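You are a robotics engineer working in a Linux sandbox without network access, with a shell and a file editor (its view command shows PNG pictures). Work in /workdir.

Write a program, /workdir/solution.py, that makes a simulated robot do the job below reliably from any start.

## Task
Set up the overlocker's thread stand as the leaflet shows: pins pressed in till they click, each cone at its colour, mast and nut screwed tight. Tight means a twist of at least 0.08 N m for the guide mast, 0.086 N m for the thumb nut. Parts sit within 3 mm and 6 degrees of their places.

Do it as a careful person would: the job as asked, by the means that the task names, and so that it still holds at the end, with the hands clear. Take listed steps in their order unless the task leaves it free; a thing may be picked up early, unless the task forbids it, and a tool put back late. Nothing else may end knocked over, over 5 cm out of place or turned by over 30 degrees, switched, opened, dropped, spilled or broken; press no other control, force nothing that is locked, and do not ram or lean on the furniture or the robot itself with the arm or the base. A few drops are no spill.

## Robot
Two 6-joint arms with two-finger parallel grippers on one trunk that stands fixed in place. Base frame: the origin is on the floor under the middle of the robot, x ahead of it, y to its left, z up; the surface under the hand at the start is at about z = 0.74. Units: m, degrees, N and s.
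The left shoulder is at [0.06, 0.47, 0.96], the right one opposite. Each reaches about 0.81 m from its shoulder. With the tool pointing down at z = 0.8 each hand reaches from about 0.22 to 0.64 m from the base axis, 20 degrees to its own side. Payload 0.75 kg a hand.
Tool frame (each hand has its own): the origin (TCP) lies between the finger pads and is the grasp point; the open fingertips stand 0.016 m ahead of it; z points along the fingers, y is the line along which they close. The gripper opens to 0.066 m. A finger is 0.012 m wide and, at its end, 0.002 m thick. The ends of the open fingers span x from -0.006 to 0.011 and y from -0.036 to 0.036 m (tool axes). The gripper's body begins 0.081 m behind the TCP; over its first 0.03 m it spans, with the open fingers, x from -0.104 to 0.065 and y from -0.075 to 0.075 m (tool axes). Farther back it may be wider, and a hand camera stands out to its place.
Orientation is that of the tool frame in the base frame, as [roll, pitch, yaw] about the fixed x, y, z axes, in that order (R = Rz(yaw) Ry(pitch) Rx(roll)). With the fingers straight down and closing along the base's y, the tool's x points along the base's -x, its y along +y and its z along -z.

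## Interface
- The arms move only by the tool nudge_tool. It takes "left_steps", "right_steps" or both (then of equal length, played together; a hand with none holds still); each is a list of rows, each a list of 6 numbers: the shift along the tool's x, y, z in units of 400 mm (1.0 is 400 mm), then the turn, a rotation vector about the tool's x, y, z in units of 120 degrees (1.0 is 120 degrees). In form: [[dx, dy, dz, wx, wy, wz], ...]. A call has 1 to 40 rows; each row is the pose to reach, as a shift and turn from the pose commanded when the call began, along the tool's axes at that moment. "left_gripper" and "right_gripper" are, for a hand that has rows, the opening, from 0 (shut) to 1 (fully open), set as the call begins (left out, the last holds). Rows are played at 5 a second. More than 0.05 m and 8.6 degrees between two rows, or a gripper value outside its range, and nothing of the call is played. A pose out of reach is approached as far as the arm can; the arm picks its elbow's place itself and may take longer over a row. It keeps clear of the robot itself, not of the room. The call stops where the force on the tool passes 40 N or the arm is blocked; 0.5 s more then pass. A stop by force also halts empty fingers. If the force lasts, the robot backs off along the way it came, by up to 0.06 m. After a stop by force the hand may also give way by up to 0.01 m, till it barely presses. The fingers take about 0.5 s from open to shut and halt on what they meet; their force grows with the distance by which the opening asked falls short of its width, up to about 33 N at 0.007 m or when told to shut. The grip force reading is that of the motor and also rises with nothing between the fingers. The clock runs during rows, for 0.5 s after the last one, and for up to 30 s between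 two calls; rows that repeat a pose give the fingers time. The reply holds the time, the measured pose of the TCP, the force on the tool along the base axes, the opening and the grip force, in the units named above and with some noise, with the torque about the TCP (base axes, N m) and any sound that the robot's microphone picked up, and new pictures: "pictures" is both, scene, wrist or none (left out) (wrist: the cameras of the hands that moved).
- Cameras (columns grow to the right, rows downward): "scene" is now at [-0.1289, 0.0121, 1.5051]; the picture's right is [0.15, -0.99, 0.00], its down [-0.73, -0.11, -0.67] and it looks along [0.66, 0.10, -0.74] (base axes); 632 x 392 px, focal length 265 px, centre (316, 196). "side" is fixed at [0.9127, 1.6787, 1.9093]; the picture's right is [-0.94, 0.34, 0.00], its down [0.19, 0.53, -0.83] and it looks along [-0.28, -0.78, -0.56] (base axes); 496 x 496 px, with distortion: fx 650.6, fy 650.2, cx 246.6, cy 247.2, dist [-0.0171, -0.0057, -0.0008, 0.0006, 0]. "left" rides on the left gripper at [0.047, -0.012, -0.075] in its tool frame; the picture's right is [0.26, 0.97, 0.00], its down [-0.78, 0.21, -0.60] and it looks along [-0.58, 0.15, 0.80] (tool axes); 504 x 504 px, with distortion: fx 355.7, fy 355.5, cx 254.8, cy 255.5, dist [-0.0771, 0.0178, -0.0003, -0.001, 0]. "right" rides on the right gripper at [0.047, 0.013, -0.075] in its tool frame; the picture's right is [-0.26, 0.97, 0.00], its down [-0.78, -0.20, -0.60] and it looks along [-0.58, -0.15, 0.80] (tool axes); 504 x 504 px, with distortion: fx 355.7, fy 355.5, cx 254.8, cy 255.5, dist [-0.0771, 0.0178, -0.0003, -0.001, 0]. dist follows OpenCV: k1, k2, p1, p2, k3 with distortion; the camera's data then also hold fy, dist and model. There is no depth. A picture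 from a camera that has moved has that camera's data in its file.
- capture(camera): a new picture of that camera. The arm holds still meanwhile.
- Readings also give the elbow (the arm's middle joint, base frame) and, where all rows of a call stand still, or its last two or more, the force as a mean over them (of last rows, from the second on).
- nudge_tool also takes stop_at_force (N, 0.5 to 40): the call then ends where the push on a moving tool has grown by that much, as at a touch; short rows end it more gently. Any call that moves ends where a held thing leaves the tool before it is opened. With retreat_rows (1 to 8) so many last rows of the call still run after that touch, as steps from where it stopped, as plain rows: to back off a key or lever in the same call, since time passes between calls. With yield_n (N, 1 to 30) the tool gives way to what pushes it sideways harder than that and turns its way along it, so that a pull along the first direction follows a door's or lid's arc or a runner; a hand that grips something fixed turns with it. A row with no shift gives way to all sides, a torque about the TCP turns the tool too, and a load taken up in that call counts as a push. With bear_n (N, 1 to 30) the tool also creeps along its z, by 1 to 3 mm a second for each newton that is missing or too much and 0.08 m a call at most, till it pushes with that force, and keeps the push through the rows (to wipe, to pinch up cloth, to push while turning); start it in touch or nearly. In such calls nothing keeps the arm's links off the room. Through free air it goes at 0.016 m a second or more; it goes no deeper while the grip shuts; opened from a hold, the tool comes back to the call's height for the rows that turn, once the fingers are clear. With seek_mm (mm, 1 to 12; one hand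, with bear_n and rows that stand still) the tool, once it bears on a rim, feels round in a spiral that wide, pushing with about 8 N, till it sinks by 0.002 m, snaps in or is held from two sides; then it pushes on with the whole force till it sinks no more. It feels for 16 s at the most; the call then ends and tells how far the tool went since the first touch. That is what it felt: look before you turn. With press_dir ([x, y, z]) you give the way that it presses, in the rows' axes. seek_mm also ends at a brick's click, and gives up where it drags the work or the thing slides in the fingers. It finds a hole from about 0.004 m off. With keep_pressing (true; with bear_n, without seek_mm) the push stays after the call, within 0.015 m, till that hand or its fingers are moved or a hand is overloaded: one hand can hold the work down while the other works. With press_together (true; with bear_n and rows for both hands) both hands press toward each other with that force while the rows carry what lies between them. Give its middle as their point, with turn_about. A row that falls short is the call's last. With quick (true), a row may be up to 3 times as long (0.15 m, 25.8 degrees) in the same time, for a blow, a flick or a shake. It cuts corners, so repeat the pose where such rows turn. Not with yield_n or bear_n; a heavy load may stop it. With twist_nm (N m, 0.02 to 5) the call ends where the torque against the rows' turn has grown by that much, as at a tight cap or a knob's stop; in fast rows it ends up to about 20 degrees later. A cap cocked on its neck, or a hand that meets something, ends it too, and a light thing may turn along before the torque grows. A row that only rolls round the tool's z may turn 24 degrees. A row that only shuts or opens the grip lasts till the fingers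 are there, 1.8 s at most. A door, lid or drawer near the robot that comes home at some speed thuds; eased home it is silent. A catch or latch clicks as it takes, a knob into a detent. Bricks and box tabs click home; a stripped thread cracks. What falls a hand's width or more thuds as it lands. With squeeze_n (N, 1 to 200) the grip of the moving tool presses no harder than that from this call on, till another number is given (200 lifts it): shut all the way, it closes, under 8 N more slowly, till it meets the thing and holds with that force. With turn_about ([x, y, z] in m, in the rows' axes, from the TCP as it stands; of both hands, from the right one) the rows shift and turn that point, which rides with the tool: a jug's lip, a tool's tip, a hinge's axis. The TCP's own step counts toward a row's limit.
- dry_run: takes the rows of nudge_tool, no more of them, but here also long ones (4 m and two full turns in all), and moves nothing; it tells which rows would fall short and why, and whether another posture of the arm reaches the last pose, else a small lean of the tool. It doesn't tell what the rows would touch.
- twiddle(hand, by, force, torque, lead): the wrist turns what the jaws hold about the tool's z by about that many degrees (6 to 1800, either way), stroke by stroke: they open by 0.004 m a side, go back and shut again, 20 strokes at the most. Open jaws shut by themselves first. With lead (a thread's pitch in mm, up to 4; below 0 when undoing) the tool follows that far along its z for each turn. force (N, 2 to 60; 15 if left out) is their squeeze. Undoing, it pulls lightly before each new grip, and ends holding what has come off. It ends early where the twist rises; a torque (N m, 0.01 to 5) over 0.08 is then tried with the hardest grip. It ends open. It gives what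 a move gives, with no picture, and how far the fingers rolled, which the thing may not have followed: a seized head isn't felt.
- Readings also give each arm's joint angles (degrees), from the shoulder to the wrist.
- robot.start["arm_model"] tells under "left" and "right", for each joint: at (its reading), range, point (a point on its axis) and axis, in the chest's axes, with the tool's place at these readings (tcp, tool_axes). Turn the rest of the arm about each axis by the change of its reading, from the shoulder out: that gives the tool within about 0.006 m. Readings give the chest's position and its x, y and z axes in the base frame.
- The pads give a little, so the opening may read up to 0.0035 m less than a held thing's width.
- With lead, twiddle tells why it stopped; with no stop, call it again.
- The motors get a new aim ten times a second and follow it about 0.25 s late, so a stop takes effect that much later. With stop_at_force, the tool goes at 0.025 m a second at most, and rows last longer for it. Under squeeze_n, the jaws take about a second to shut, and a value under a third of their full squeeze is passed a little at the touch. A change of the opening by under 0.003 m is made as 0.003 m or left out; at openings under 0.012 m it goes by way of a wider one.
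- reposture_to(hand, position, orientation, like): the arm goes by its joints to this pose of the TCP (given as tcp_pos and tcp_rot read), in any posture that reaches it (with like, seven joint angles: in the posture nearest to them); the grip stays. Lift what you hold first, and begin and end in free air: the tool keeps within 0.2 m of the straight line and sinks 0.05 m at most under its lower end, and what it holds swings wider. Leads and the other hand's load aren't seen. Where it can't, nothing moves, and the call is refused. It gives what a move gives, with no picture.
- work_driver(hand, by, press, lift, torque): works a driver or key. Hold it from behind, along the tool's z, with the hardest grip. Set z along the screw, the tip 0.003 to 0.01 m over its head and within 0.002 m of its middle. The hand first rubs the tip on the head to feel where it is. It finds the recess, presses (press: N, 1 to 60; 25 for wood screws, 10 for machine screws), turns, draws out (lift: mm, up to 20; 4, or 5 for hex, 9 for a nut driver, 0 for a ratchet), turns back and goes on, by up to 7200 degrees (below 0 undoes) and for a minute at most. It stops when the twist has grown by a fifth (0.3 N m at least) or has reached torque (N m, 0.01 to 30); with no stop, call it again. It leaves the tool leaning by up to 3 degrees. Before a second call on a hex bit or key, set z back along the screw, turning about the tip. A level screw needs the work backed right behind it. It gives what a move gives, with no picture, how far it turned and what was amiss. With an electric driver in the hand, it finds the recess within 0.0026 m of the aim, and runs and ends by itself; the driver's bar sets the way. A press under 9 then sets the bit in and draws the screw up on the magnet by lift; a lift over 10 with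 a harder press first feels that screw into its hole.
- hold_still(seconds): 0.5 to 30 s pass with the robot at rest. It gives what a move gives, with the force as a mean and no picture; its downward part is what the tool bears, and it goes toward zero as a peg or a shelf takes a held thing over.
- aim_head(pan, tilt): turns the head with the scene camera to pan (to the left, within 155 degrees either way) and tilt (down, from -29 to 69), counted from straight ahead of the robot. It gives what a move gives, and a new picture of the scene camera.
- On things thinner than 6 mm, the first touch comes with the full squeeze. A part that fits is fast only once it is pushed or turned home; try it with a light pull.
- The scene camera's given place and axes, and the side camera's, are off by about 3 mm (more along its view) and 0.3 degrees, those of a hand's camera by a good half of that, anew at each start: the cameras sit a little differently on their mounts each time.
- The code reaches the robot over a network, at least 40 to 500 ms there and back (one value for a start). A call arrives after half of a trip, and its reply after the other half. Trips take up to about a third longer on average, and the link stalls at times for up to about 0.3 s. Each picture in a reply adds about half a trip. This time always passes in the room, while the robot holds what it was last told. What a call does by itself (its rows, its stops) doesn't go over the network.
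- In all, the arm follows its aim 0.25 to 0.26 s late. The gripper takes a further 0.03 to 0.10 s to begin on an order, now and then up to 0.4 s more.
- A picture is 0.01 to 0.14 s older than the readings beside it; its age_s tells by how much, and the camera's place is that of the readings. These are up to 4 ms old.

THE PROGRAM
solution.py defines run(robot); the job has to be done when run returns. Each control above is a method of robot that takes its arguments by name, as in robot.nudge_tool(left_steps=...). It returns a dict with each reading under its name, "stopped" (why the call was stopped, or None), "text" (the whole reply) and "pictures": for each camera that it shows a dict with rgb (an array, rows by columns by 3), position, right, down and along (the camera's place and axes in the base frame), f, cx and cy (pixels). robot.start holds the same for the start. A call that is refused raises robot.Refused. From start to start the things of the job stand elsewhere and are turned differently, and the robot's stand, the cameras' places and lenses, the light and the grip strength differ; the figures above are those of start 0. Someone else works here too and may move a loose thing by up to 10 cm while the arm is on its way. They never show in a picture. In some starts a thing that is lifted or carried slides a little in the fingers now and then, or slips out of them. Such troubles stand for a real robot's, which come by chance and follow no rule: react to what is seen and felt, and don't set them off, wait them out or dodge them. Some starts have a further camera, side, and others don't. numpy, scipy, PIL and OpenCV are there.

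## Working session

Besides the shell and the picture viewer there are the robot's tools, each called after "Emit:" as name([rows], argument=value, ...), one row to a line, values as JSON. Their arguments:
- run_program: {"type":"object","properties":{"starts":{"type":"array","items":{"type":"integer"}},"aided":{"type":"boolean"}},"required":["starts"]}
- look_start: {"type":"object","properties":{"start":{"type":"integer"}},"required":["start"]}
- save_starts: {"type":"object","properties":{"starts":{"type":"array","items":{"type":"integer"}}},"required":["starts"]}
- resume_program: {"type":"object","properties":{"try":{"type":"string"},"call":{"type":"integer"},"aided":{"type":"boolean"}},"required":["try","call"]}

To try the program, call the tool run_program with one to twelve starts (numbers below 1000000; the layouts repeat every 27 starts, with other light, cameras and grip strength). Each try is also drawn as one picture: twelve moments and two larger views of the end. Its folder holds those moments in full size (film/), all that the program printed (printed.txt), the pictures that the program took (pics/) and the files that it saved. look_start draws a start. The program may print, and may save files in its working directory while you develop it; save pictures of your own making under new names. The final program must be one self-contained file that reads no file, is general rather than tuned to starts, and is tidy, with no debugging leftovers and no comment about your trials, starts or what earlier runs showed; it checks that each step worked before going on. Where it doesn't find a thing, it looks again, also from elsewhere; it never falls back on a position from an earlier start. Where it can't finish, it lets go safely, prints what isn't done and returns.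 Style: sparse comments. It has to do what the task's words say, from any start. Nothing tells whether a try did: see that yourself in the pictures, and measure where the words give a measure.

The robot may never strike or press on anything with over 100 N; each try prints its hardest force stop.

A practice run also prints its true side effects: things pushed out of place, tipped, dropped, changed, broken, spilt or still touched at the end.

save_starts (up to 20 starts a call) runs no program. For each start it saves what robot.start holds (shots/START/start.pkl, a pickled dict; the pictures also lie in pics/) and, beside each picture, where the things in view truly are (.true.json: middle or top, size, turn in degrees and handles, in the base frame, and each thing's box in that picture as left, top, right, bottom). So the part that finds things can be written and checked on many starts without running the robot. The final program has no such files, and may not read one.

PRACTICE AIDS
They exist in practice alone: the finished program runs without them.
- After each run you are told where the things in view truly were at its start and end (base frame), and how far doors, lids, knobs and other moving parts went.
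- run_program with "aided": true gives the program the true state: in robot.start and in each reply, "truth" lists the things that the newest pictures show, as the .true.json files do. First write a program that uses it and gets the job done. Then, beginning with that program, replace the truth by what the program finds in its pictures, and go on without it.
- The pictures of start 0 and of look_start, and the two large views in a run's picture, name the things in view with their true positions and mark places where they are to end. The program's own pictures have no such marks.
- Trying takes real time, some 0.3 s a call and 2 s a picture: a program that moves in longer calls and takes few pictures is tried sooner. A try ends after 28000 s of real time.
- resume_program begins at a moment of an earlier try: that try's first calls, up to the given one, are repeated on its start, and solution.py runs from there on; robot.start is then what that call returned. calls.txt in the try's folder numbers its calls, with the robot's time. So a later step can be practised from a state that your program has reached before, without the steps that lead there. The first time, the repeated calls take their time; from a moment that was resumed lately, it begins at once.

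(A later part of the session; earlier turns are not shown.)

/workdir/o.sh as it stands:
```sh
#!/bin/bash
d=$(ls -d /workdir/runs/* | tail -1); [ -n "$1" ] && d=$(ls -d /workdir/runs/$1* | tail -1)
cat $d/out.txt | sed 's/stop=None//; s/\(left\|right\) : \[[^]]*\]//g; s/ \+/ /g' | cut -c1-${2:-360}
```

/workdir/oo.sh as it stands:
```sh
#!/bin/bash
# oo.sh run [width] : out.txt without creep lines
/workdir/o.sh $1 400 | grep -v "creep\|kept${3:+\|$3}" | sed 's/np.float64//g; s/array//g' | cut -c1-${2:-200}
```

```bash
cd /workdir; ./oo.sh 028 170 anchor
```

```text
fetch holder None [(0.3), (0.3), (0.3), (1.6)] 604.2
pick holder left tilt 15 (59, (0.89), ([0.58, 0.24, 0.27]), 'T:-0.2,-1.3,z-0.1,tilt0/0.0')
 gripped 0.0368 13.3 [-2.07 0.73 -2.13]
 held 102 0.89 [ 0.6 -0.1 0.79] [-1.43 -0.08 0. ] T:-1.0,-0.5,z-0.9,tilt2/2.5
 lean 35 0.45 [-0.01 0. -0.02] [ 0.53 -0.19 -0. ] T:-0.6,-0.1,z0.0,tilt0/0.6
 held 102 0.89 [-0.34 -0.05 -0.49] [-0.08 0. 0. ] T:-0.8,-0.7,z-0.8,tilt0/0.7
 lean 30 0.39 [-0.03 -0.01 0.01] [-2.54 0.42 0. ] T:-1.1,-2.5,z0.0,tilt0/2.6
 try 0 [ 3.43 -2.7 -0.44] [ 2.6 -0.4 12.7]
 held 97 0.85 [-0.11 -2.01 1.4 ] [-7.83 0.53 -0.26] T:-0.2,-0.4,z-0.8,tilt9/9.2
 lean 35 0.46 [-0.02 0. -0. ] [ 1.82 0.78 -0. ] T:-0.4,-0.1,z0.0,tilt2/2.0
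 held 102 0.89 [-0.24 -0.15 -0.33] [0.02 0.01 0. ] T:-1.2,0.2,z-0.8,tilt1/0.8
 lean 29 0.38 [-0.06 -0. 0.01] [ 0.88 1.03 -0. ] T:-0.5,-0.8,z0.0,tilt2/1.4
 try 1 [ 3.42 -3.19 -0.22] [-6. 3.5 15.9]
 held 90 0.8 [ 0.22 -0.05 0.71] [-0.43 -0.46 0. ] T:-0.8,-0.8,z-1.1,tilt0/1.0
 lean 34 0.44 [-0.04 -0. 0.01] [ 0.34 2.35 -0.01] T:-1.6,-1.2,z0.0,tilt3/2.4
 held 96 0.84 [-0.12 0.12 -0.5 ] [-0.04 0.01 -0. ] T:-1.0,-0.6,z-0.6,tilt1/0.3
 lean 27 0.35 [-0.03 0.01 -0.02] [-2.01 2.93 0. ] T:-2.0,-3.1,z0.1,tilt3/3.6
 try 2 [ 2.81 -2.17 -0.81] [ 2.1 -1.1 15.2]
 held 92 0.81 [-0.06 -2.07 1.56] [-8.37 0.92 -0.17] T:0.0,-0.0,z-0.6,tilt9/9.4
 lean 37 0.47 [-0.05 -0.01 0. ] [ 1.11 1.32 -0.01] T:-0.8,-0.6,z0.0,tilt2/1.7
 held 100 0.88 [-0.17 -0.11 -0.29] [-0.23 -0.05 0. ] T:-0.2,-0.7,z-0.6,tilt1/0.2
 lean 34 0.44 [-0.03 0.01 0.02] [ 2.86 0.89 -0. ] T:-0.4,0.7,z0.0,tilt2/3.0
 try 3 [ 3.99 -2.85 0.06] [-5. 3.1 14.5]
 held 87 0.78 [0.24 0.49 0.88] [ 2.1 -0.44 0.01] T:0.1,-0.1,z-1.0,tilt3/1.8
 lean 33 0.42 [-0.04 0.02 0.02] [1.98 1.17 0.01] T:-0.7,0.0,z0.0,tilt2/2.3
 held 95 0.84 [-0.08 0.19 -0.61] [ 0.34 0.25 -0. ] T:-0.9,-0.5,z-0.7,tilt2/0.8
 lean 29 0.37 [-0.05 0.01 -0.01] [ 0.68 1.4 -0. ] T:-0.8,-1.0,z0.0,tilt2/1.6
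 try 4 [-0.89 1.28 -5.69] [ 0.7 -0.5 3.8]
 down [ 0.55 -0.61 1.24] [ 0.9 -1.9 5.1]
 left holder T:-0.8,-1.5,z0.0,tilt0/0.0
CHECKPOINT holder0 453 720.8
fetch holder None [(2.3), (2.4), (3.1)] 720.8
pick holder left tilt 15 (52, (0.79), ([ 0.06, -0.01, 0.5 ]), 'T:-1.4,0.2,z-0.8,tilt0/0.0')
 gripped 0.0363 14.0 [ 1.31 -0.52 -0.33]
 held 101 0.85 [0.31 0.19 0.12] [ 0.05 -0.98 -0.03] T:0.2,-0.4,z-0.3,tilt1/1.4
 lean 50 0.63 [-0.02 0.01 -0. ] [-0.28 -0.2 -0. ] T:-0.1,-0.8,z0.0,tilt0/0.3
 held 93 0.78 [ 0.06 0.28 -0.1 ] [ 0.45 -0.1 0.01] T:-0.5,-0.2,z-0.1,tilt1/1.1
 lean 30 0.38 [0. 0.01 0. ] [ 1.2 0.32 -0. ] T:-0.5,0.4,z0.0,tilt0/1.2
 try 0 [ 0.39 -1.51 -3.57] [-3.5 6. 2.5]
 down [1.3 0.12 4.94] [-3. 0.8 13. ]
 left holder T:0.7,-0.5,z0.0,tilt0/0.0
CHECKPOINT holder1 483 777.4
fetch holder None [(2.3), (2.7)] 777.4
pick holder left tilt 5 (62, (0.94), ([0.19, 0.28, 0.45]), 'T:-0.8,-1.8,z-0.2,tilt0/0.0')
 gripped 0.037 13.4 [ 0.32 -0.58 -1.4 ]
 held 85 0.75 [ 1.52 -0.53 -0.12] [-0.19 -0.57 -0. ] T:0.2,-1.1,z-0.7,tilt0/0.5
 lean 32 0.41 [-0.03 0.02 -0.03] [-1.86 -0.56 0. ] T:0.7,-2.1,z0.1,tilt0/1.9
 held 86 0.76 [-0.15 0.05 -0. ] [-0.2 0.01 0. ] T:0.0,-0.2,z-0.2,tilt1/0.5
 lean 26 0.34 [-0.01 -0.01 0.03] [2.63 0.57 0. ] T:-0.2,1.5,z0.0,tilt0/2.7
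 try 0 [ 1.85 -3.7 0.31] [ 1.8 -2.4 10.7]
 held 85 0.75 [-0.39 0.47 0.7 ] [ 1.55 1.87 -0.03] T:0.5,-0.4,z-0.8,tilt3/2.1
 lean 29 0.39 [ 0.05 -0.03 -0.04] [-3.01 -0.67 -0.01] T:0.7,-3.9,z0.1,tilt2/3.1
 held 90 0.79 [-0.28 -0.1 -0.59] [ 0.05 0.41 -0. ] T:0.8,-0.3,z-0.6,tilt1/0.5
 lean 28 0.37 [-0.01 -0.01 -0.01] [1.58 0.7 0. ] T:-0.3,-0.3,z0.0,tilt2/1.7
 try 1 [ 0.65 -0.19 -3.44] [-0.5 1.4 3.5]
 down [0.69 0.83 3.58] [ 1.8 -3.4 3.3]
 left holder T:0.2,0.4,z0.0,tilt0/0.0
CHECKPOINT holder2 529 848.6
fetch holder None [(1.5)] 848.6
pick holder left tilt 15 None
Traceback (most recent call last):
 File "solution.py", line 1584, in run
 try: main(robot)
 ~~~~^^^^^^^
 File "solution.py", line 1617, in main
 J.slide_on('holder', None, HOLDER_SEATS[k], J.base, k); checkpoint(J, f'holder{k}')
 ~~~~~~~~~~^^^^^^^^^^^^^^^^^^^^^^^^^^^^^^^^^^^^^^^^^^^^
 File "solution.py", line 1531, in slide_on
 arm = self.fetch(kind, colour, seat)
 File "solution.py", line 1460, in fetch
 self.pick(arm, part, grip)
 ~~~~~~~~~^^^^^^^^^^^^^^^^^
 File "solution.py", line 1323, in pick
 raise Trouble(f"the {part} is not where it was")
sol.Trouble: the holder is not where it was
```

```bash
cd /workdir && ls && wc -l src/*.py tools/j*.py
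```

```text
bak
build.sh
o.sh
oo.sh
pics
runs
shots
solution.py
src
start0
tools
v
  111 src/a_geom.py
  199 src/b_arm.py
  209 src/c_view.py
  117 src/d_parts.py
   73 src/dev.py
  161 src/e_find.py
  167 src/f_plan.py
   94 src/g_hands.py
  220 src/h_room.py
  162 src/i_handle.py
   98 src/j_job.py
    7 tools/j1.py
   11 tools/j2.py
 1629 total
```

```bash
cd /workdir && cat src/a_geom.py src/b_arm.py src/c_view.py
```

```text
"""Sets up an overlocker's thread stand in the leaflet's order, with two arms and their hand cameras."""
from collections import namedtuple

import cv2
import numpy as np
from scipy.spatial import ConvexHull
from scipy.spatial.transform import Rotation

TABLE = 0.74
UP = np.array([0.0, 0.0, 1.0])
RAD = np.pi / 180


class Trouble(Exception):
    """A step did not work."""


# ---------------------------------------------------------------- geometry

def rx(a):
    c, s = np.cos(a), np.sin(a)
    return np.array([[1, 0, 0], [0, c, -s], [0, s, c]])


def ry(a):
    c, s = np.cos(a), np.sin(a)
    return np.array([[c, 0, s], [0, 1, 0], [-s, 0, c]])


def rz(a):
    c, s = np.cos(a), np.sin(a)
    return np.array([[c, -s, 0], [s, c, 0], [0, 0, 1]])


def turn(w):
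    return cv2.Rodrigues(np.asarray(w, float))[0]


def turn_of(R):
    return Rotation.from_matrix(R).as_rotvec()


def cross(a, b):
    a, b = np.asarray(a), np.asarray(b)
    return a[..., [1, 2, 0]] * b[..., [2, 0, 1]] - a[..., [2, 0, 1]] * b[..., [1, 2, 0]]


def norm(v):
    return np.linalg.norm(v, axis=-1)


def unit(v):
    v = np.asarray(v, float)
    return v / (norm(v)[..., None] + 1e-12)


def wrap(a):
    return (a + np.pi) % (2 * np.pi) - np.pi


class Pose:
    def __init__(self, p=(0, 0, 0), R=None):
        self.p = np.array(p, float)
        self.R = np.eye(3) if R is None else R

    def __matmul__(self, other):
        return Pose(self.p + self.R @ other.p, self.R @ other.R)

    def __call__(self, points):
        return np.asarray(points, float) @ self.R.T + self.p

    def inv(self):
        return Pose(-self.R.T @ self.p, self.R.T)

    def moved(self, shift, w=None):
        return Pose(self.p + shift, self.R if w is None else turn(w) @ self.R)

    def to(self, other):
        """Shift and turn, in the outer axes, that lead to the other pose."""
        return np.r_[other.p - self.p, turn_of(other.R @ self.R.T)]

    def toward(self, other, share):
        d = self.to(other) * share
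        return self.moved(d[:3], d[3:])

    @property
    def axis(self):
        return self.R[:, 2]

    @property
    def yaw(self):
        return np.arctan2(self.R[1, 0], self.R[0, 0])

    @property
    def lean(self):
        return np.arccos(np.clip(self.R[2, 2], -1, 1))


def placed(pose, balls):
    return np.c_[pose(balls[:, :3]), balls[:, 3]]


def flat(x, y, yaw=0.0, z=TABLE):
    return Pose((x, y, z), rz(yaw))


def tool_axes(heading, tilt, roll=0.0):
    """Fingers down, raised by tilt toward the heading; at roll 0 the camera is on the lower side."""
    return rz(heading) @ ry(-tilt) @ np.diag([-1.0, 1.0, -1.0]) @ rz(roll)


# ---------------------------------------------------------------- arms

UPPER_ARM = np.array([0.05955, 0.0, 0.3])
FOREARM = 0.3
WRIST = 0.2
FLANGE = np.array([[0.0, 0, 1], [0, 1, 0], [-1, 0, 0]])
JOINT_LOW = np.array([-120, -70, 24, -150, -95, -170]) * RAD
JOINT_HIGH = np.array([120, 68, 160, 150, 118, 170]) * RAD
OPEN = 0.066
PAD = np.array([0.004, 0.0, 0.0135])
# Corners of a finger, with y counted from its tip; then the hand's body as boxes.
FINGER = np.array([(x, y, z) for z, xs, ys in ((0.016, (-0.001, 0.009), (0, 0.002)), (-0.03, (-0.022, 0.02), (0.005, 0.02)),
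                                               (-0.042, (-0.029, 0.028), (0.006, 0.026)), (-0.075, (-0.029, 0.028), (0.006, 0.03)))
                   for x in xs for y in ys])
BODY = np.array([[(-0.024, -0.075, -0.1), (0.024, 0.075, -0.072)], [(0.02, -0.028, -0.1), (0.066, 0.028, -0.066)],
                 [(-0.116, -0.028, -0.14), (-0.02, 0.028, -0.092)], [(-0.04, -0.032, -0.23), (0.03, 0.032, -0.09)]])
STIFFNESS = np.array([170, 120, 330, 80, 110, 12])
# Each joint's sag and dead band: a fixed part, and a part per metre of the hand's lever.
SAG = np.array([[0, -0.25, 0.29, 0, 0, 0], [0, 3.34, 0.29, 5.6, 3.4, 0]]) * RAD
FRICTION = np.array([[0.1, 0.28, 0.42, 0.13, 0.23, 0.19], [0, 1.72, 0, 0, 0, 0]]) * RAD
# Calibration of an arm: joint offsets, then shift and turn of the camera, then of the arm's foot.
CAL_SPREAD = np.r_[np.array([0.5, 0.5, 0.6, 1.8, 1.8, 1.8]) * RAD,
                   [0.002] * 3, [0.2 * RAD] * 3, [0.002] * 3, [0.3 * RAD] * 3]


class Arm:
    """Kinematics of one arm. Joint angles are always as read; poses are true ones unless called read."""

    def __init__(self, name, start):
        self.name = name
        self.side = 1 if name == "left" else -1
        self.shoulder = np.array(start["arm_model"][name]["point"][1]) + start["chest position"]
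        self.shoulder = self.shoulder.round(3)
        self.cal = np.zeros(18)
        self.read(start)
        self.aim = self.chain(self.q)[0]
        self.mount = self.aim.inv() @ camera_pose(start["pictures"][name])
        self.bias, self.way, self.unsure = np.zeros((2, 6)), np.zeros(6), True
        self.held = self.hold = None
        self.wood = np.array([0.26, -0.36])

    def chain(self, q):
        """Nominal tool pose, and the joints' places and axes."""
        s = self.side
        R1 = rz(-s * q[0])
        R2 = R1 @ ry(q[1])
        R3 = R2 @ ry(q[2] - np.pi / 2)
        R4 = R3 @ rx(-s * q[3])
        R5 = R4 @ ry(q[4])
        R6 = R5 @ rx(-s * q[5])
        elbow = self.shoulder + R2 @ UPPER_ARM
        wrist = elbow + R3[:, 0] * FOREARM
        places = np.array([self.shoulder, self.shoulder, elbow, wrist, wrist, wrist])
        axes = np.array([-s * UP, R1[:, 1], R1[:, 1], -s * R3[:, 0], R4[:, 1], -s * R5[:, 0]])
        return Pose(wrist + R6[:, 0] * WRIST, R6 @ FLANGE), places, axes

    def jacobian(self, q, point):
        _, places, axes = self.chain(q)
        return np.hstack([cross(axes, point - places), axes]).T

    def foot(self):
        return Pose(self.shoulder + self.cal[12:15], turn(self.cal[15:])) @ Pose(-self.shoulder)

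    def pose(self, q=None):
        return self.foot() @ self.chain((self.q if q is None else q) + self.cal[:6])[0]

    def lens(self):
        return self.mount.moved(self.cal[6:9], self.cal[9:12])

    def camera(self, q=None):
        return self.pose(q) @ self.lens()

    def camera_jacobian(self, q):
        tool = self.pose(q)
        p = tool(self.lens().p)
        J = np.zeros((6, 18))
        J[:, :6] = self.jacobian(q + self.cal[:6], p)
        J[:3, 6:9] = J[3:, 9:12] = tool.R
        J[:3, 12:15] = J[3:, 15:] = np.eye(3)
        J[:3, 15:] = cross(np.eye(3), p - self.shoulder).T
        return J

    def solve(self, pose, near=None):
        """Joint angles that put the tool at the pose, or None."""
        pose = self.foot().inv() @ pose
        d = pose.p - pose.axis * WRIST - self.shoulder
        heading, out, far, upper = np.arctan2(d[1], d[0]), np.hypot(d[0], d[1]), norm(d), norm(UPPER_ARM)
        c = (upper ** 2 + far ** 2 - FOREARM ** 2) / (2 * upper * far)
        if c >= 1:
            return None
        q1 = np.pi / 2 - np.arctan2(d[2], out) - np.arccos(c) - np.arctan2(UPPER_ARM[0], UPPER_ARM[2])
        elbow = ry(q1) @ UPPER_ARM
        dip = np.arctan2(elbow[2] - d[2], out - elbow[0])
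        M = (rz(heading) @ ry(dip)).T @ pose.R @ FLANGE.T
        q3, q4, q5 = np.arctan2(M[1, 0], -M[2, 0]), np.arccos(np.clip(M[0, 0], -1, 1)), np.arctan2(M[0, 1], M[0, 2])
        s = self.side
        q = np.array([-s * heading, q1, dip + np.pi / 2 - q1, -s * q3, q4, -s * q5]) - self.cal[:6]
        if near is not None:
            q[[3, 5]] = near[[3, 5]] + wrap(q[[3, 5]] - near[[3, 5]])
        return q if (q > JOINT_LOW).all() and (q < JOINT_HIGH).all() else None

    def read(self, reply):
        """Takes in a reply; the rounded joint angles are sharpened with the tool's pose."""
        n = self.name
        q = np.delete(reply[n + "_joint angles"], 2) * RAD
        told = Pose(reply[n + "_tcp_pos"], Rotation.from_euler("xyz", reply[n + "_tcp_rot"], degrees=True).as_matrix())
        weight = np.r_[[3.5] * 3, [0.8] * 3]
        J = self.jacobian(q, told.p) * weight[:, None]
        self.q = q + np.linalg.solve(J.T @ J + np.eye(6), J.T @ (self.chain(q)[0].to(told) * weight))
        self.opening = reply[n + "_opening"]
        self.force = np.array(reply[n + "_contact_force"])

    def heading(self, point):
        return np.arctan2(point[1] - self.shoulder[1], point[0] - self.shoulder[0])

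    def aimed(self, point, heading, tilt, distance, roll=0.0, above=0.0):
        """Tool pose from which the camera sees the point at that distance, just clear of the fingertips."""
        R = tool_axes(heading, tilt, roll)
        sight = unit(np.array([0.0, 0.0, 0.016]) - self.mount.p + [0.03 + above, self.mount.p[1] * 0.6, 0])
        return Pose(point - R @ (self.mount.p + sight * distance), R)

    def line(self, goal, step=0.02, q=None):
        """Joint angles along a straight line to the goal, or None."""
        q = self.q if q is None else q
        start = self.pose(q)
        d = start.to(goal)
        n = int(max(norm(d[:3]) / step, norm(d[3:]) / (5 * RAD))) + 1
        path = []
        for k in range(1, n + 1):
            nxt = self.solve(start.toward(goal, k / n), q)
            if nxt is None or np.abs(nxt - q).max() > 25 * RAD:
                return None
            path.append(q := nxt)
        return path

    def sweep(self, goal, q=None, step=0.035):
        """Joint angles along a straight line in joint space, easing in and out."""
        q = self.q if q is None else q
        places = np.array([self.chain(q + (goal - q) * k / 4)[0].p for k in range(5)])
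        n = int(max(norm(np.diff(places, axis=0)).sum() / step, np.abs(goal - q).max() / (6.5 * RAD))) + 1
        if n > 2:
            share = np.cumsum(np.r_[0.5, np.ones(n - 1), 0.5]) / n
        else:
            share = np.arange(1, n + 1) / n
        return [q + (goal - q) * s for s in share]

    def lag(self, q, way):
        """How far the joints rest from their command, having last moved the given way."""
        load = -self.jacobian(q, self.chain(q)[0]([0, 0, -0.1]))[2]
        sag = SAG[0] + SAG[1] * load + self.bias[0]
        return sag - way * (FRICTION[0] + FRICTION[1] * np.abs(load) + self.bias[1])

    def give(self, q, force):
        """How far the joints must be led for the tool to push with this force."""
        return force @ self.jacobian(q, self.chain(q)[0].p)[:3] / STIFFNESS

    def lead(self, path):
        """Commands for a path, and which joints it moves."""
        steps = np.diff(np.vstack([self.q, path]), axis=0)
        moved = np.abs(steps).sum(0) > 0.04 * RAD
        commands = []
        for q, step in zip(path, steps):
            self.way = np.where(moved & (np.abs(step) > 1e-5), np.sign(step), self.way)
            commands.append(q - self.lag(q, self.way))
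        return commands, moved

    def learn(self, goal, moved):
        """Corrects the lag by where the joints came to rest."""
        miss = np.clip(self.q - goal, -1.5 * RAD, 1.5 * RAD) * moved
        self.bias[0] += miss * (1 if self.unsure else 0.4)
        self.bias[1] = np.clip(self.bias[1] - (0 if self.unsure else 0.1) * miss * self.way, -0.1 * RAD, 0.4 * RAD)
        self.unsure = False

    def lose_aim(self):
        """After a stop the robot takes the measured pose for the commanded one."""
        self.aim, self.unsure = self.chain(self.q)[0], True
        self.bias[0] = 0

    def rows(self, commands):
        """Rows for nudge_tool, with steps put in where two commands lie too far apart."""
        poses, last = [], self.aim
        for q in commands:
            pose = self.chain(q)[0]
            d = last.to(pose)
            n = int(max(norm(d[:3]) / 0.049, norm(d[3:]) / (8.4 * RAD))) + 1
            poses += [last.toward(pose, k / n) for k in range(1, n + 1)]
            last = pose
        return poses

    def steps(self, poses):
        rows = [self.aim.inv() @ pose for pose in poses]
        return [np.r_[r.p / 0.4, turn_of(r.R) / (120 * RAD)].tolist() for r in rows]


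def camera_pose(picture):
    u, _, v = np.linalg.svd(np.array([picture["right"], picture["down"], picture["along"]]).T)
    return Pose(picture["position"], u @ v)


# ---------------------------------------------------------------- pictures

class View:
    """A picture, with the pose of its camera worked out from the arm's current calibration."""

    def __init__(self, picture, arm=None):
        self.rgb = picture["rgb"]
        self.K = np.array([[picture["f"], 0, picture["cx"]], [0, picture.get("fy", picture["f"]), picture["cy"]], [0, 0, 1]])
        self.dist = np.array(picture.get("dist", np.zeros(5)), float)
        self.arm = arm
        self.pose = camera_pose(picture)
        self.maps = {}
        if arm:
            self.q, self.opening = arm.q.copy(), arm.opening
            self.update()

    def update(self):
        self.pose = self.arm.camera(self.q)

    def project(self, points):
        c = (np.asarray(points, float) - self.pose.p) @ self.pose.R
        xy = np.clip(c[..., :2] / np.maximum(c[..., 2:], 1e-3), -1.5, 1.5)
        x, y = xy[..., 0], xy[..., 1]
        r2 = x * x + y * y
        k1, k2, p1, p2, k3 = self.dist
        g = 1 + r2 * (k1 + r2 * (k2 + r2 * k3))
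        u = x * g + 2 * p1 * x * y + p2 * (r2 + 2 * x * x)
        v = y * g + p1 * (r2 + 2 * y * y) + 2 * p2 * x * y
        return np.stack([self.K[0, 0] * u + self.K[0, 2], self.K[1, 1] * v + self.K[1, 2]], -1)

    def rays(self, pixels):
        pixels = np.asarray(pixels, float)
        xy = cv2.undistortPoints(pixels.reshape(-1, 1, 2), self.K, self.dist).reshape(pixels.shape)
        return unit(np.concatenate([xy, np.ones_like(xy[..., :1])], -1) @ self.pose.R.T)

    def on_level(self, pixels, z):
        d = self.rays(pixels)
        return self.pose.p + d * ((z - self.pose.p[2]) / np.minimum(d[..., 2], -1e-3))[..., None]

    def map(self, kind):
        if kind not in self.maps:
            self.maps[kind] = np.ascontiguousarray(MAPS[kind](self), np.float32)
        return self.maps[kind]

    def sample(self, kind, pixels):
        grid = pixels.reshape(-1, 2).astype(np.float32)
        n = len(grid)
        grid = np.resize(grid, (n // 1024 + 1, 1024, 2))
        image = self.map(kind)
        out = cv2.remap(image, grid, None, cv2.INTER_LINEAR, borderValue=0)
        return out.reshape(grid.shape[0] * 1024, -1)[:n].reshape(pixels.shape[:-1] + image.shape[2:])


def free_map(view):
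    """1 where the picture is not covered by the hand's own fingers."""
    free = np.ones(view.rgb.shape[:2], np.uint8)
    tool = view.arm.pose(view.q)
    for side in (1, -1):
        outline = view.project(tool((FINGER[:12] + [0, view.opening / 2, 0]) * [1, side, 1]))
        border, foot = len(free) * (0.5 + 0.6 * side), view.project(tool([0.02, side * (view.opening / 2 + 0.005), -0.06]))
        outline = np.vstack([outline, foot, [border, outline[8:, 1].min()], [border, 2 * len(free)]])
        cv2.fillConvexPoly(free, cv2.convexHull(outline.round().astype(np.int32)), 0)
    return cv2.erode(free, np.ones((7, 7), np.uint8), borderValue=0)


def table_tones(view):
    pixels = view.project(GRID[35:120:3, 45:-45:3] + UP * TABLE)
    return view.sample("log", pixels)[view.sample("free", pixels) > 0.9]


def tint_of(tones):
    return tones[..., [0, 2]] - tones[..., 1:2]


def tone_map(view):
    """Redness, blueness and brightness of each pixel against the table's wood."""
    tones = table_tones(view)
    wood = tones[norm(tint_of(tones) - view.arm.wood) < 0.07, 1]
    level = np.median(wood) if len(wood) > 20 else 4.9
    return np.dstack([tint_of(view.map("log")) - view.arm.wood, view.map("log")[..., 1] - level])


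def colour_map(name):
    low, high = np.array(TONES[name], np.float32).T
    return lambda view: np.clip(np.minimum(view.map("tone") - low, high - view.map("tone")).min(2) * 15 + 0.5, 0, 1)


def grain_map(view):
    """The direction of edges as a doubled angle, longer the clearer the edge."""
    dx, dy = (cv2.Sobel(view.map("log"), cv2.CV_32F, *d, scale=0.125) for d in ((1, 0), (0, 1)))
    xx, xy, yy = (dx * dx).sum(2), (dx * dy).sum(2), (dy * dy).sum(2)
    return np.dstack([xx - yy, 2 * xy]) * (view.map("free") / (xx + yy + 0.005))[..., None]


TONES = {
    "yellow": ((-0.3, 0.28), (-5, -0.6), (-1.2, 1)), "green": ((-3, -0.6), (-1, 0.05), (-1.8, 1)),
    "red": ((0.62, 3), (-0.1, 1), (-3, 0.3)), "blue": ((-2, -0.3), (0.58, 2), (-2, 0.5)),
    "nut": ((0.16, 0.6), (-1, 0.03), (-0.7, 0.6)), "holder": ((-0.32, 0.02), (0.08, 0.45), (-3, -0.3)),
    "plastic": ((-0.38, -0.12), (0.17, 0.48), (0.05, 2)), "wood": ((-0.07, 0.08), (-0.14, 0.1), (-0.8, 0.8)),
}
MAPS = {
    "free": free_map,
    "rgb": lambda v: cv2.GaussianBlur(v.rgb.astype(np.float32), (0, 0), 0.6),
    "log": lambda v: np.log(v.map("rgb") + 4),
    "white": lambda v: cv2.GaussianBlur(255 * (v.rgb.min(2) / 200) ** 1.6, (0, 0), 0.6),
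    "tone": tone_map,
    "grain": lambda v: cv2.GaussianBlur(grain_map(v), (0, 0), 0.8),
    "busy": lambda v: norm(v.map("grain")) > 0.5,
    **{name: colour_map(name) for name in TONES},
}
CELL = 0.004
GRID = np.stack(np.meshgrid(np.arange(0.14, 0.84, CELL), np.arange(-0.68, 0.68, CELL), 0, indexing="ij"), -1)[:, :, 0]


def segment(a, b, n):
    """Points and tangents of an edge. Seen from the camera, the thing lies to the tangent's left."""
    a, b = np.array(a, float), np.array(b, float)
    return np.hstack([a + ((np.arange(n) + 0.5) / n)[:, None] * (b - a), np.tile(unit(b - a), (n, 1))])


def circle(centre, radius, n, way=1):
    a = (np.arange(n) + 0.5) * 2 * np.pi / n
    out = np.c_[np.cos(a), np.sin(a), np.zeros(n)]
    return np.hstack([centre + radius * out, way * cross(UP, out)])


def find_edges(view, kind, pose, edges, reach):
    """Looks across each edge of a model for the step in the map: pixels, inward normals, strengths."""
    points = pose(edges[:, :3])
    u = view.project(points)
    t = unit(view.project(points + edges[:, 3:] @ pose.R.T * 1e-4) - u)
    n = np.c_[t[:, 1], -t[:, 0]]
    s = np.arange(-reach - 1, reach + 1.1, 0.5)
    line = u[:, None] + s[:, None] * n[:, None]
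    level = sum(view.sample(kind, line + k * t[:, None]) for k in (-1, 0, 1)) / 3
    free = view.sample("free", line) > 0.99
    step, s = level[:, 4:] - level[:, :-4], s[2:-2]
    step = (norm(step) if step.ndim == 3 else step) * (free[:, 4:] & free[:, :-4])
    peak = (step[:, 1:-1] >= step[:, :-2]) & (step[:, 1:-1] > step[:, 2:]) & (step[:, :-2] * step[:, 2:] != 0)
    k = np.argmax(peak * step[:, 1:-1] * np.exp(-0.8 * (s[1:-1] / reach) ** 2), 1) + 1
    i = np.arange(len(k))
    a, b, c = step[i, k - 1], step[i, k], step[i, k + 1]
    offset = s[k] + 0.5 * np.clip(0.5 * (a - c) / np.minimum(a - 2 * b + c, -1e-6), -1, 1)
    ground = level[i, k + 2]
    ground = (norm(ground) if ground.ndim == 2 else np.abs(ground)) + 15
    return u + n * offset[:, None], n, np.maximum(b, 0) * peak[i, k - 1] / ground, free[:, len(s) // 2 + 2]


def search(model, views, pose, changes):
    """The pose, changed by the one of the given shifts and turns under which the model's edges show best."""
    score, count = 0, 1
    for view in views:
        edges = model(pose.inv()(view.pose.p))[1]
        edges = edges[::len(edges) // 100 + 1]
        points = pose(edges[:, :3])
        t = unit(view.project(points + edges[:, 3:] @ pose.R.T * 1e-4) - view.project(points))
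        across = np.c_[t[:, 1] ** 2 - t[:, 0] ** 2, -2 * t[:, 0] * t[:, 1]]
        pixels = view.project(points + changes[:, None, :3] + cross(changes[:, None, 3:], points - pose.p))
        score = score + (view.sample("grain", pixels) * across).sum((1, 2))
        count += view.sample("free", pixels).sum(1).max()
    best = changes[np.argmax(score)]
    return pose.moved(best[:3], best[3:]), np.max(score) / count


def lattice(*spans):
    """All combinations of changes; a span is (direction of six numbers, reach, step)."""
    steps = [np.arange(-int(reach / step), int(reach / step) + 1) * step for _, reach, step in spans]
    return np.stack(np.meshgrid(*steps), -1).reshape(-1, len(spans)) @ np.array([s[0] for s in spans], float)


class Fit:
    """Fits a thing's pose to the edges in some views. Spread is the prior's, in shift and turn."""

    def __init__(self, model, views, pose, spread, reaches=(8, 4, 2.5), faint=0.06):
        prior, spread = pose, np.maximum(spread, 1e-6)
        for reach in reaches:
            found = []
            for view in views:
                kind, edges = model(pose.inv()(view.pose.p))
                pixels, normals, strength, shown = find_edges(view, kind, pose, edges, reach)
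                found.append((view, edges[shown, :3], pixels[shown], normals[shown], strength[shown]))
            trust = np.concatenate([np.clip(f[4] / faint - 1, 0, 1) for f in found])
            for scale in (reach / 2, reach / 3, reach / 4, reach / 5):
                miss, J = self.misses(found, pose)
                scale = max(scale, 0.6)
                w = trust / (1 + (miss / scale) ** 2) ** 2
                self.info = J.T @ (J * w[:, None])
                pull = (2 * scale / spread) ** 2
                d = np.linalg.solve(self.info + np.diag(pull), pull * pose.to(prior) - J.T @ (w * miss))
                pose = pose.moved(d[:3], d[3:])
        miss = self.misses(found, pose)[0]
        good = (np.abs(miss) < 1) & (trust > 0.3)
        self.pose, self.count, self.share = pose, int(good.sum()), good.sum() / max(len(good), 1)
        self.rms = np.sqrt((miss[good] ** 2).sum() / max(self.count, 1))
        self.doubt = np.sqrt(np.diag(np.linalg.inv(self.info + np.diag(1 / spread ** 2))))

    @staticmethod
    def misses(found, pose):
        misses, rows = [], []
        for view, local, pixels, normals, _ in found:
            points = pose(local)
            u = view.project(points[None] + np.vstack([np.zeros(3), np.eye(3) * 1e-5])[:, None])
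            along = (u * normals).sum(-1)
            slope = (along[1:] - along[0]).T / 1e-5
            misses.append(along[0] - (pixels * normals).sum(-1))
            rows.append(np.hstack([slope, cross(points - pose.p, slope)]))
        return np.concatenate(misses), np.vstack(rows)
```

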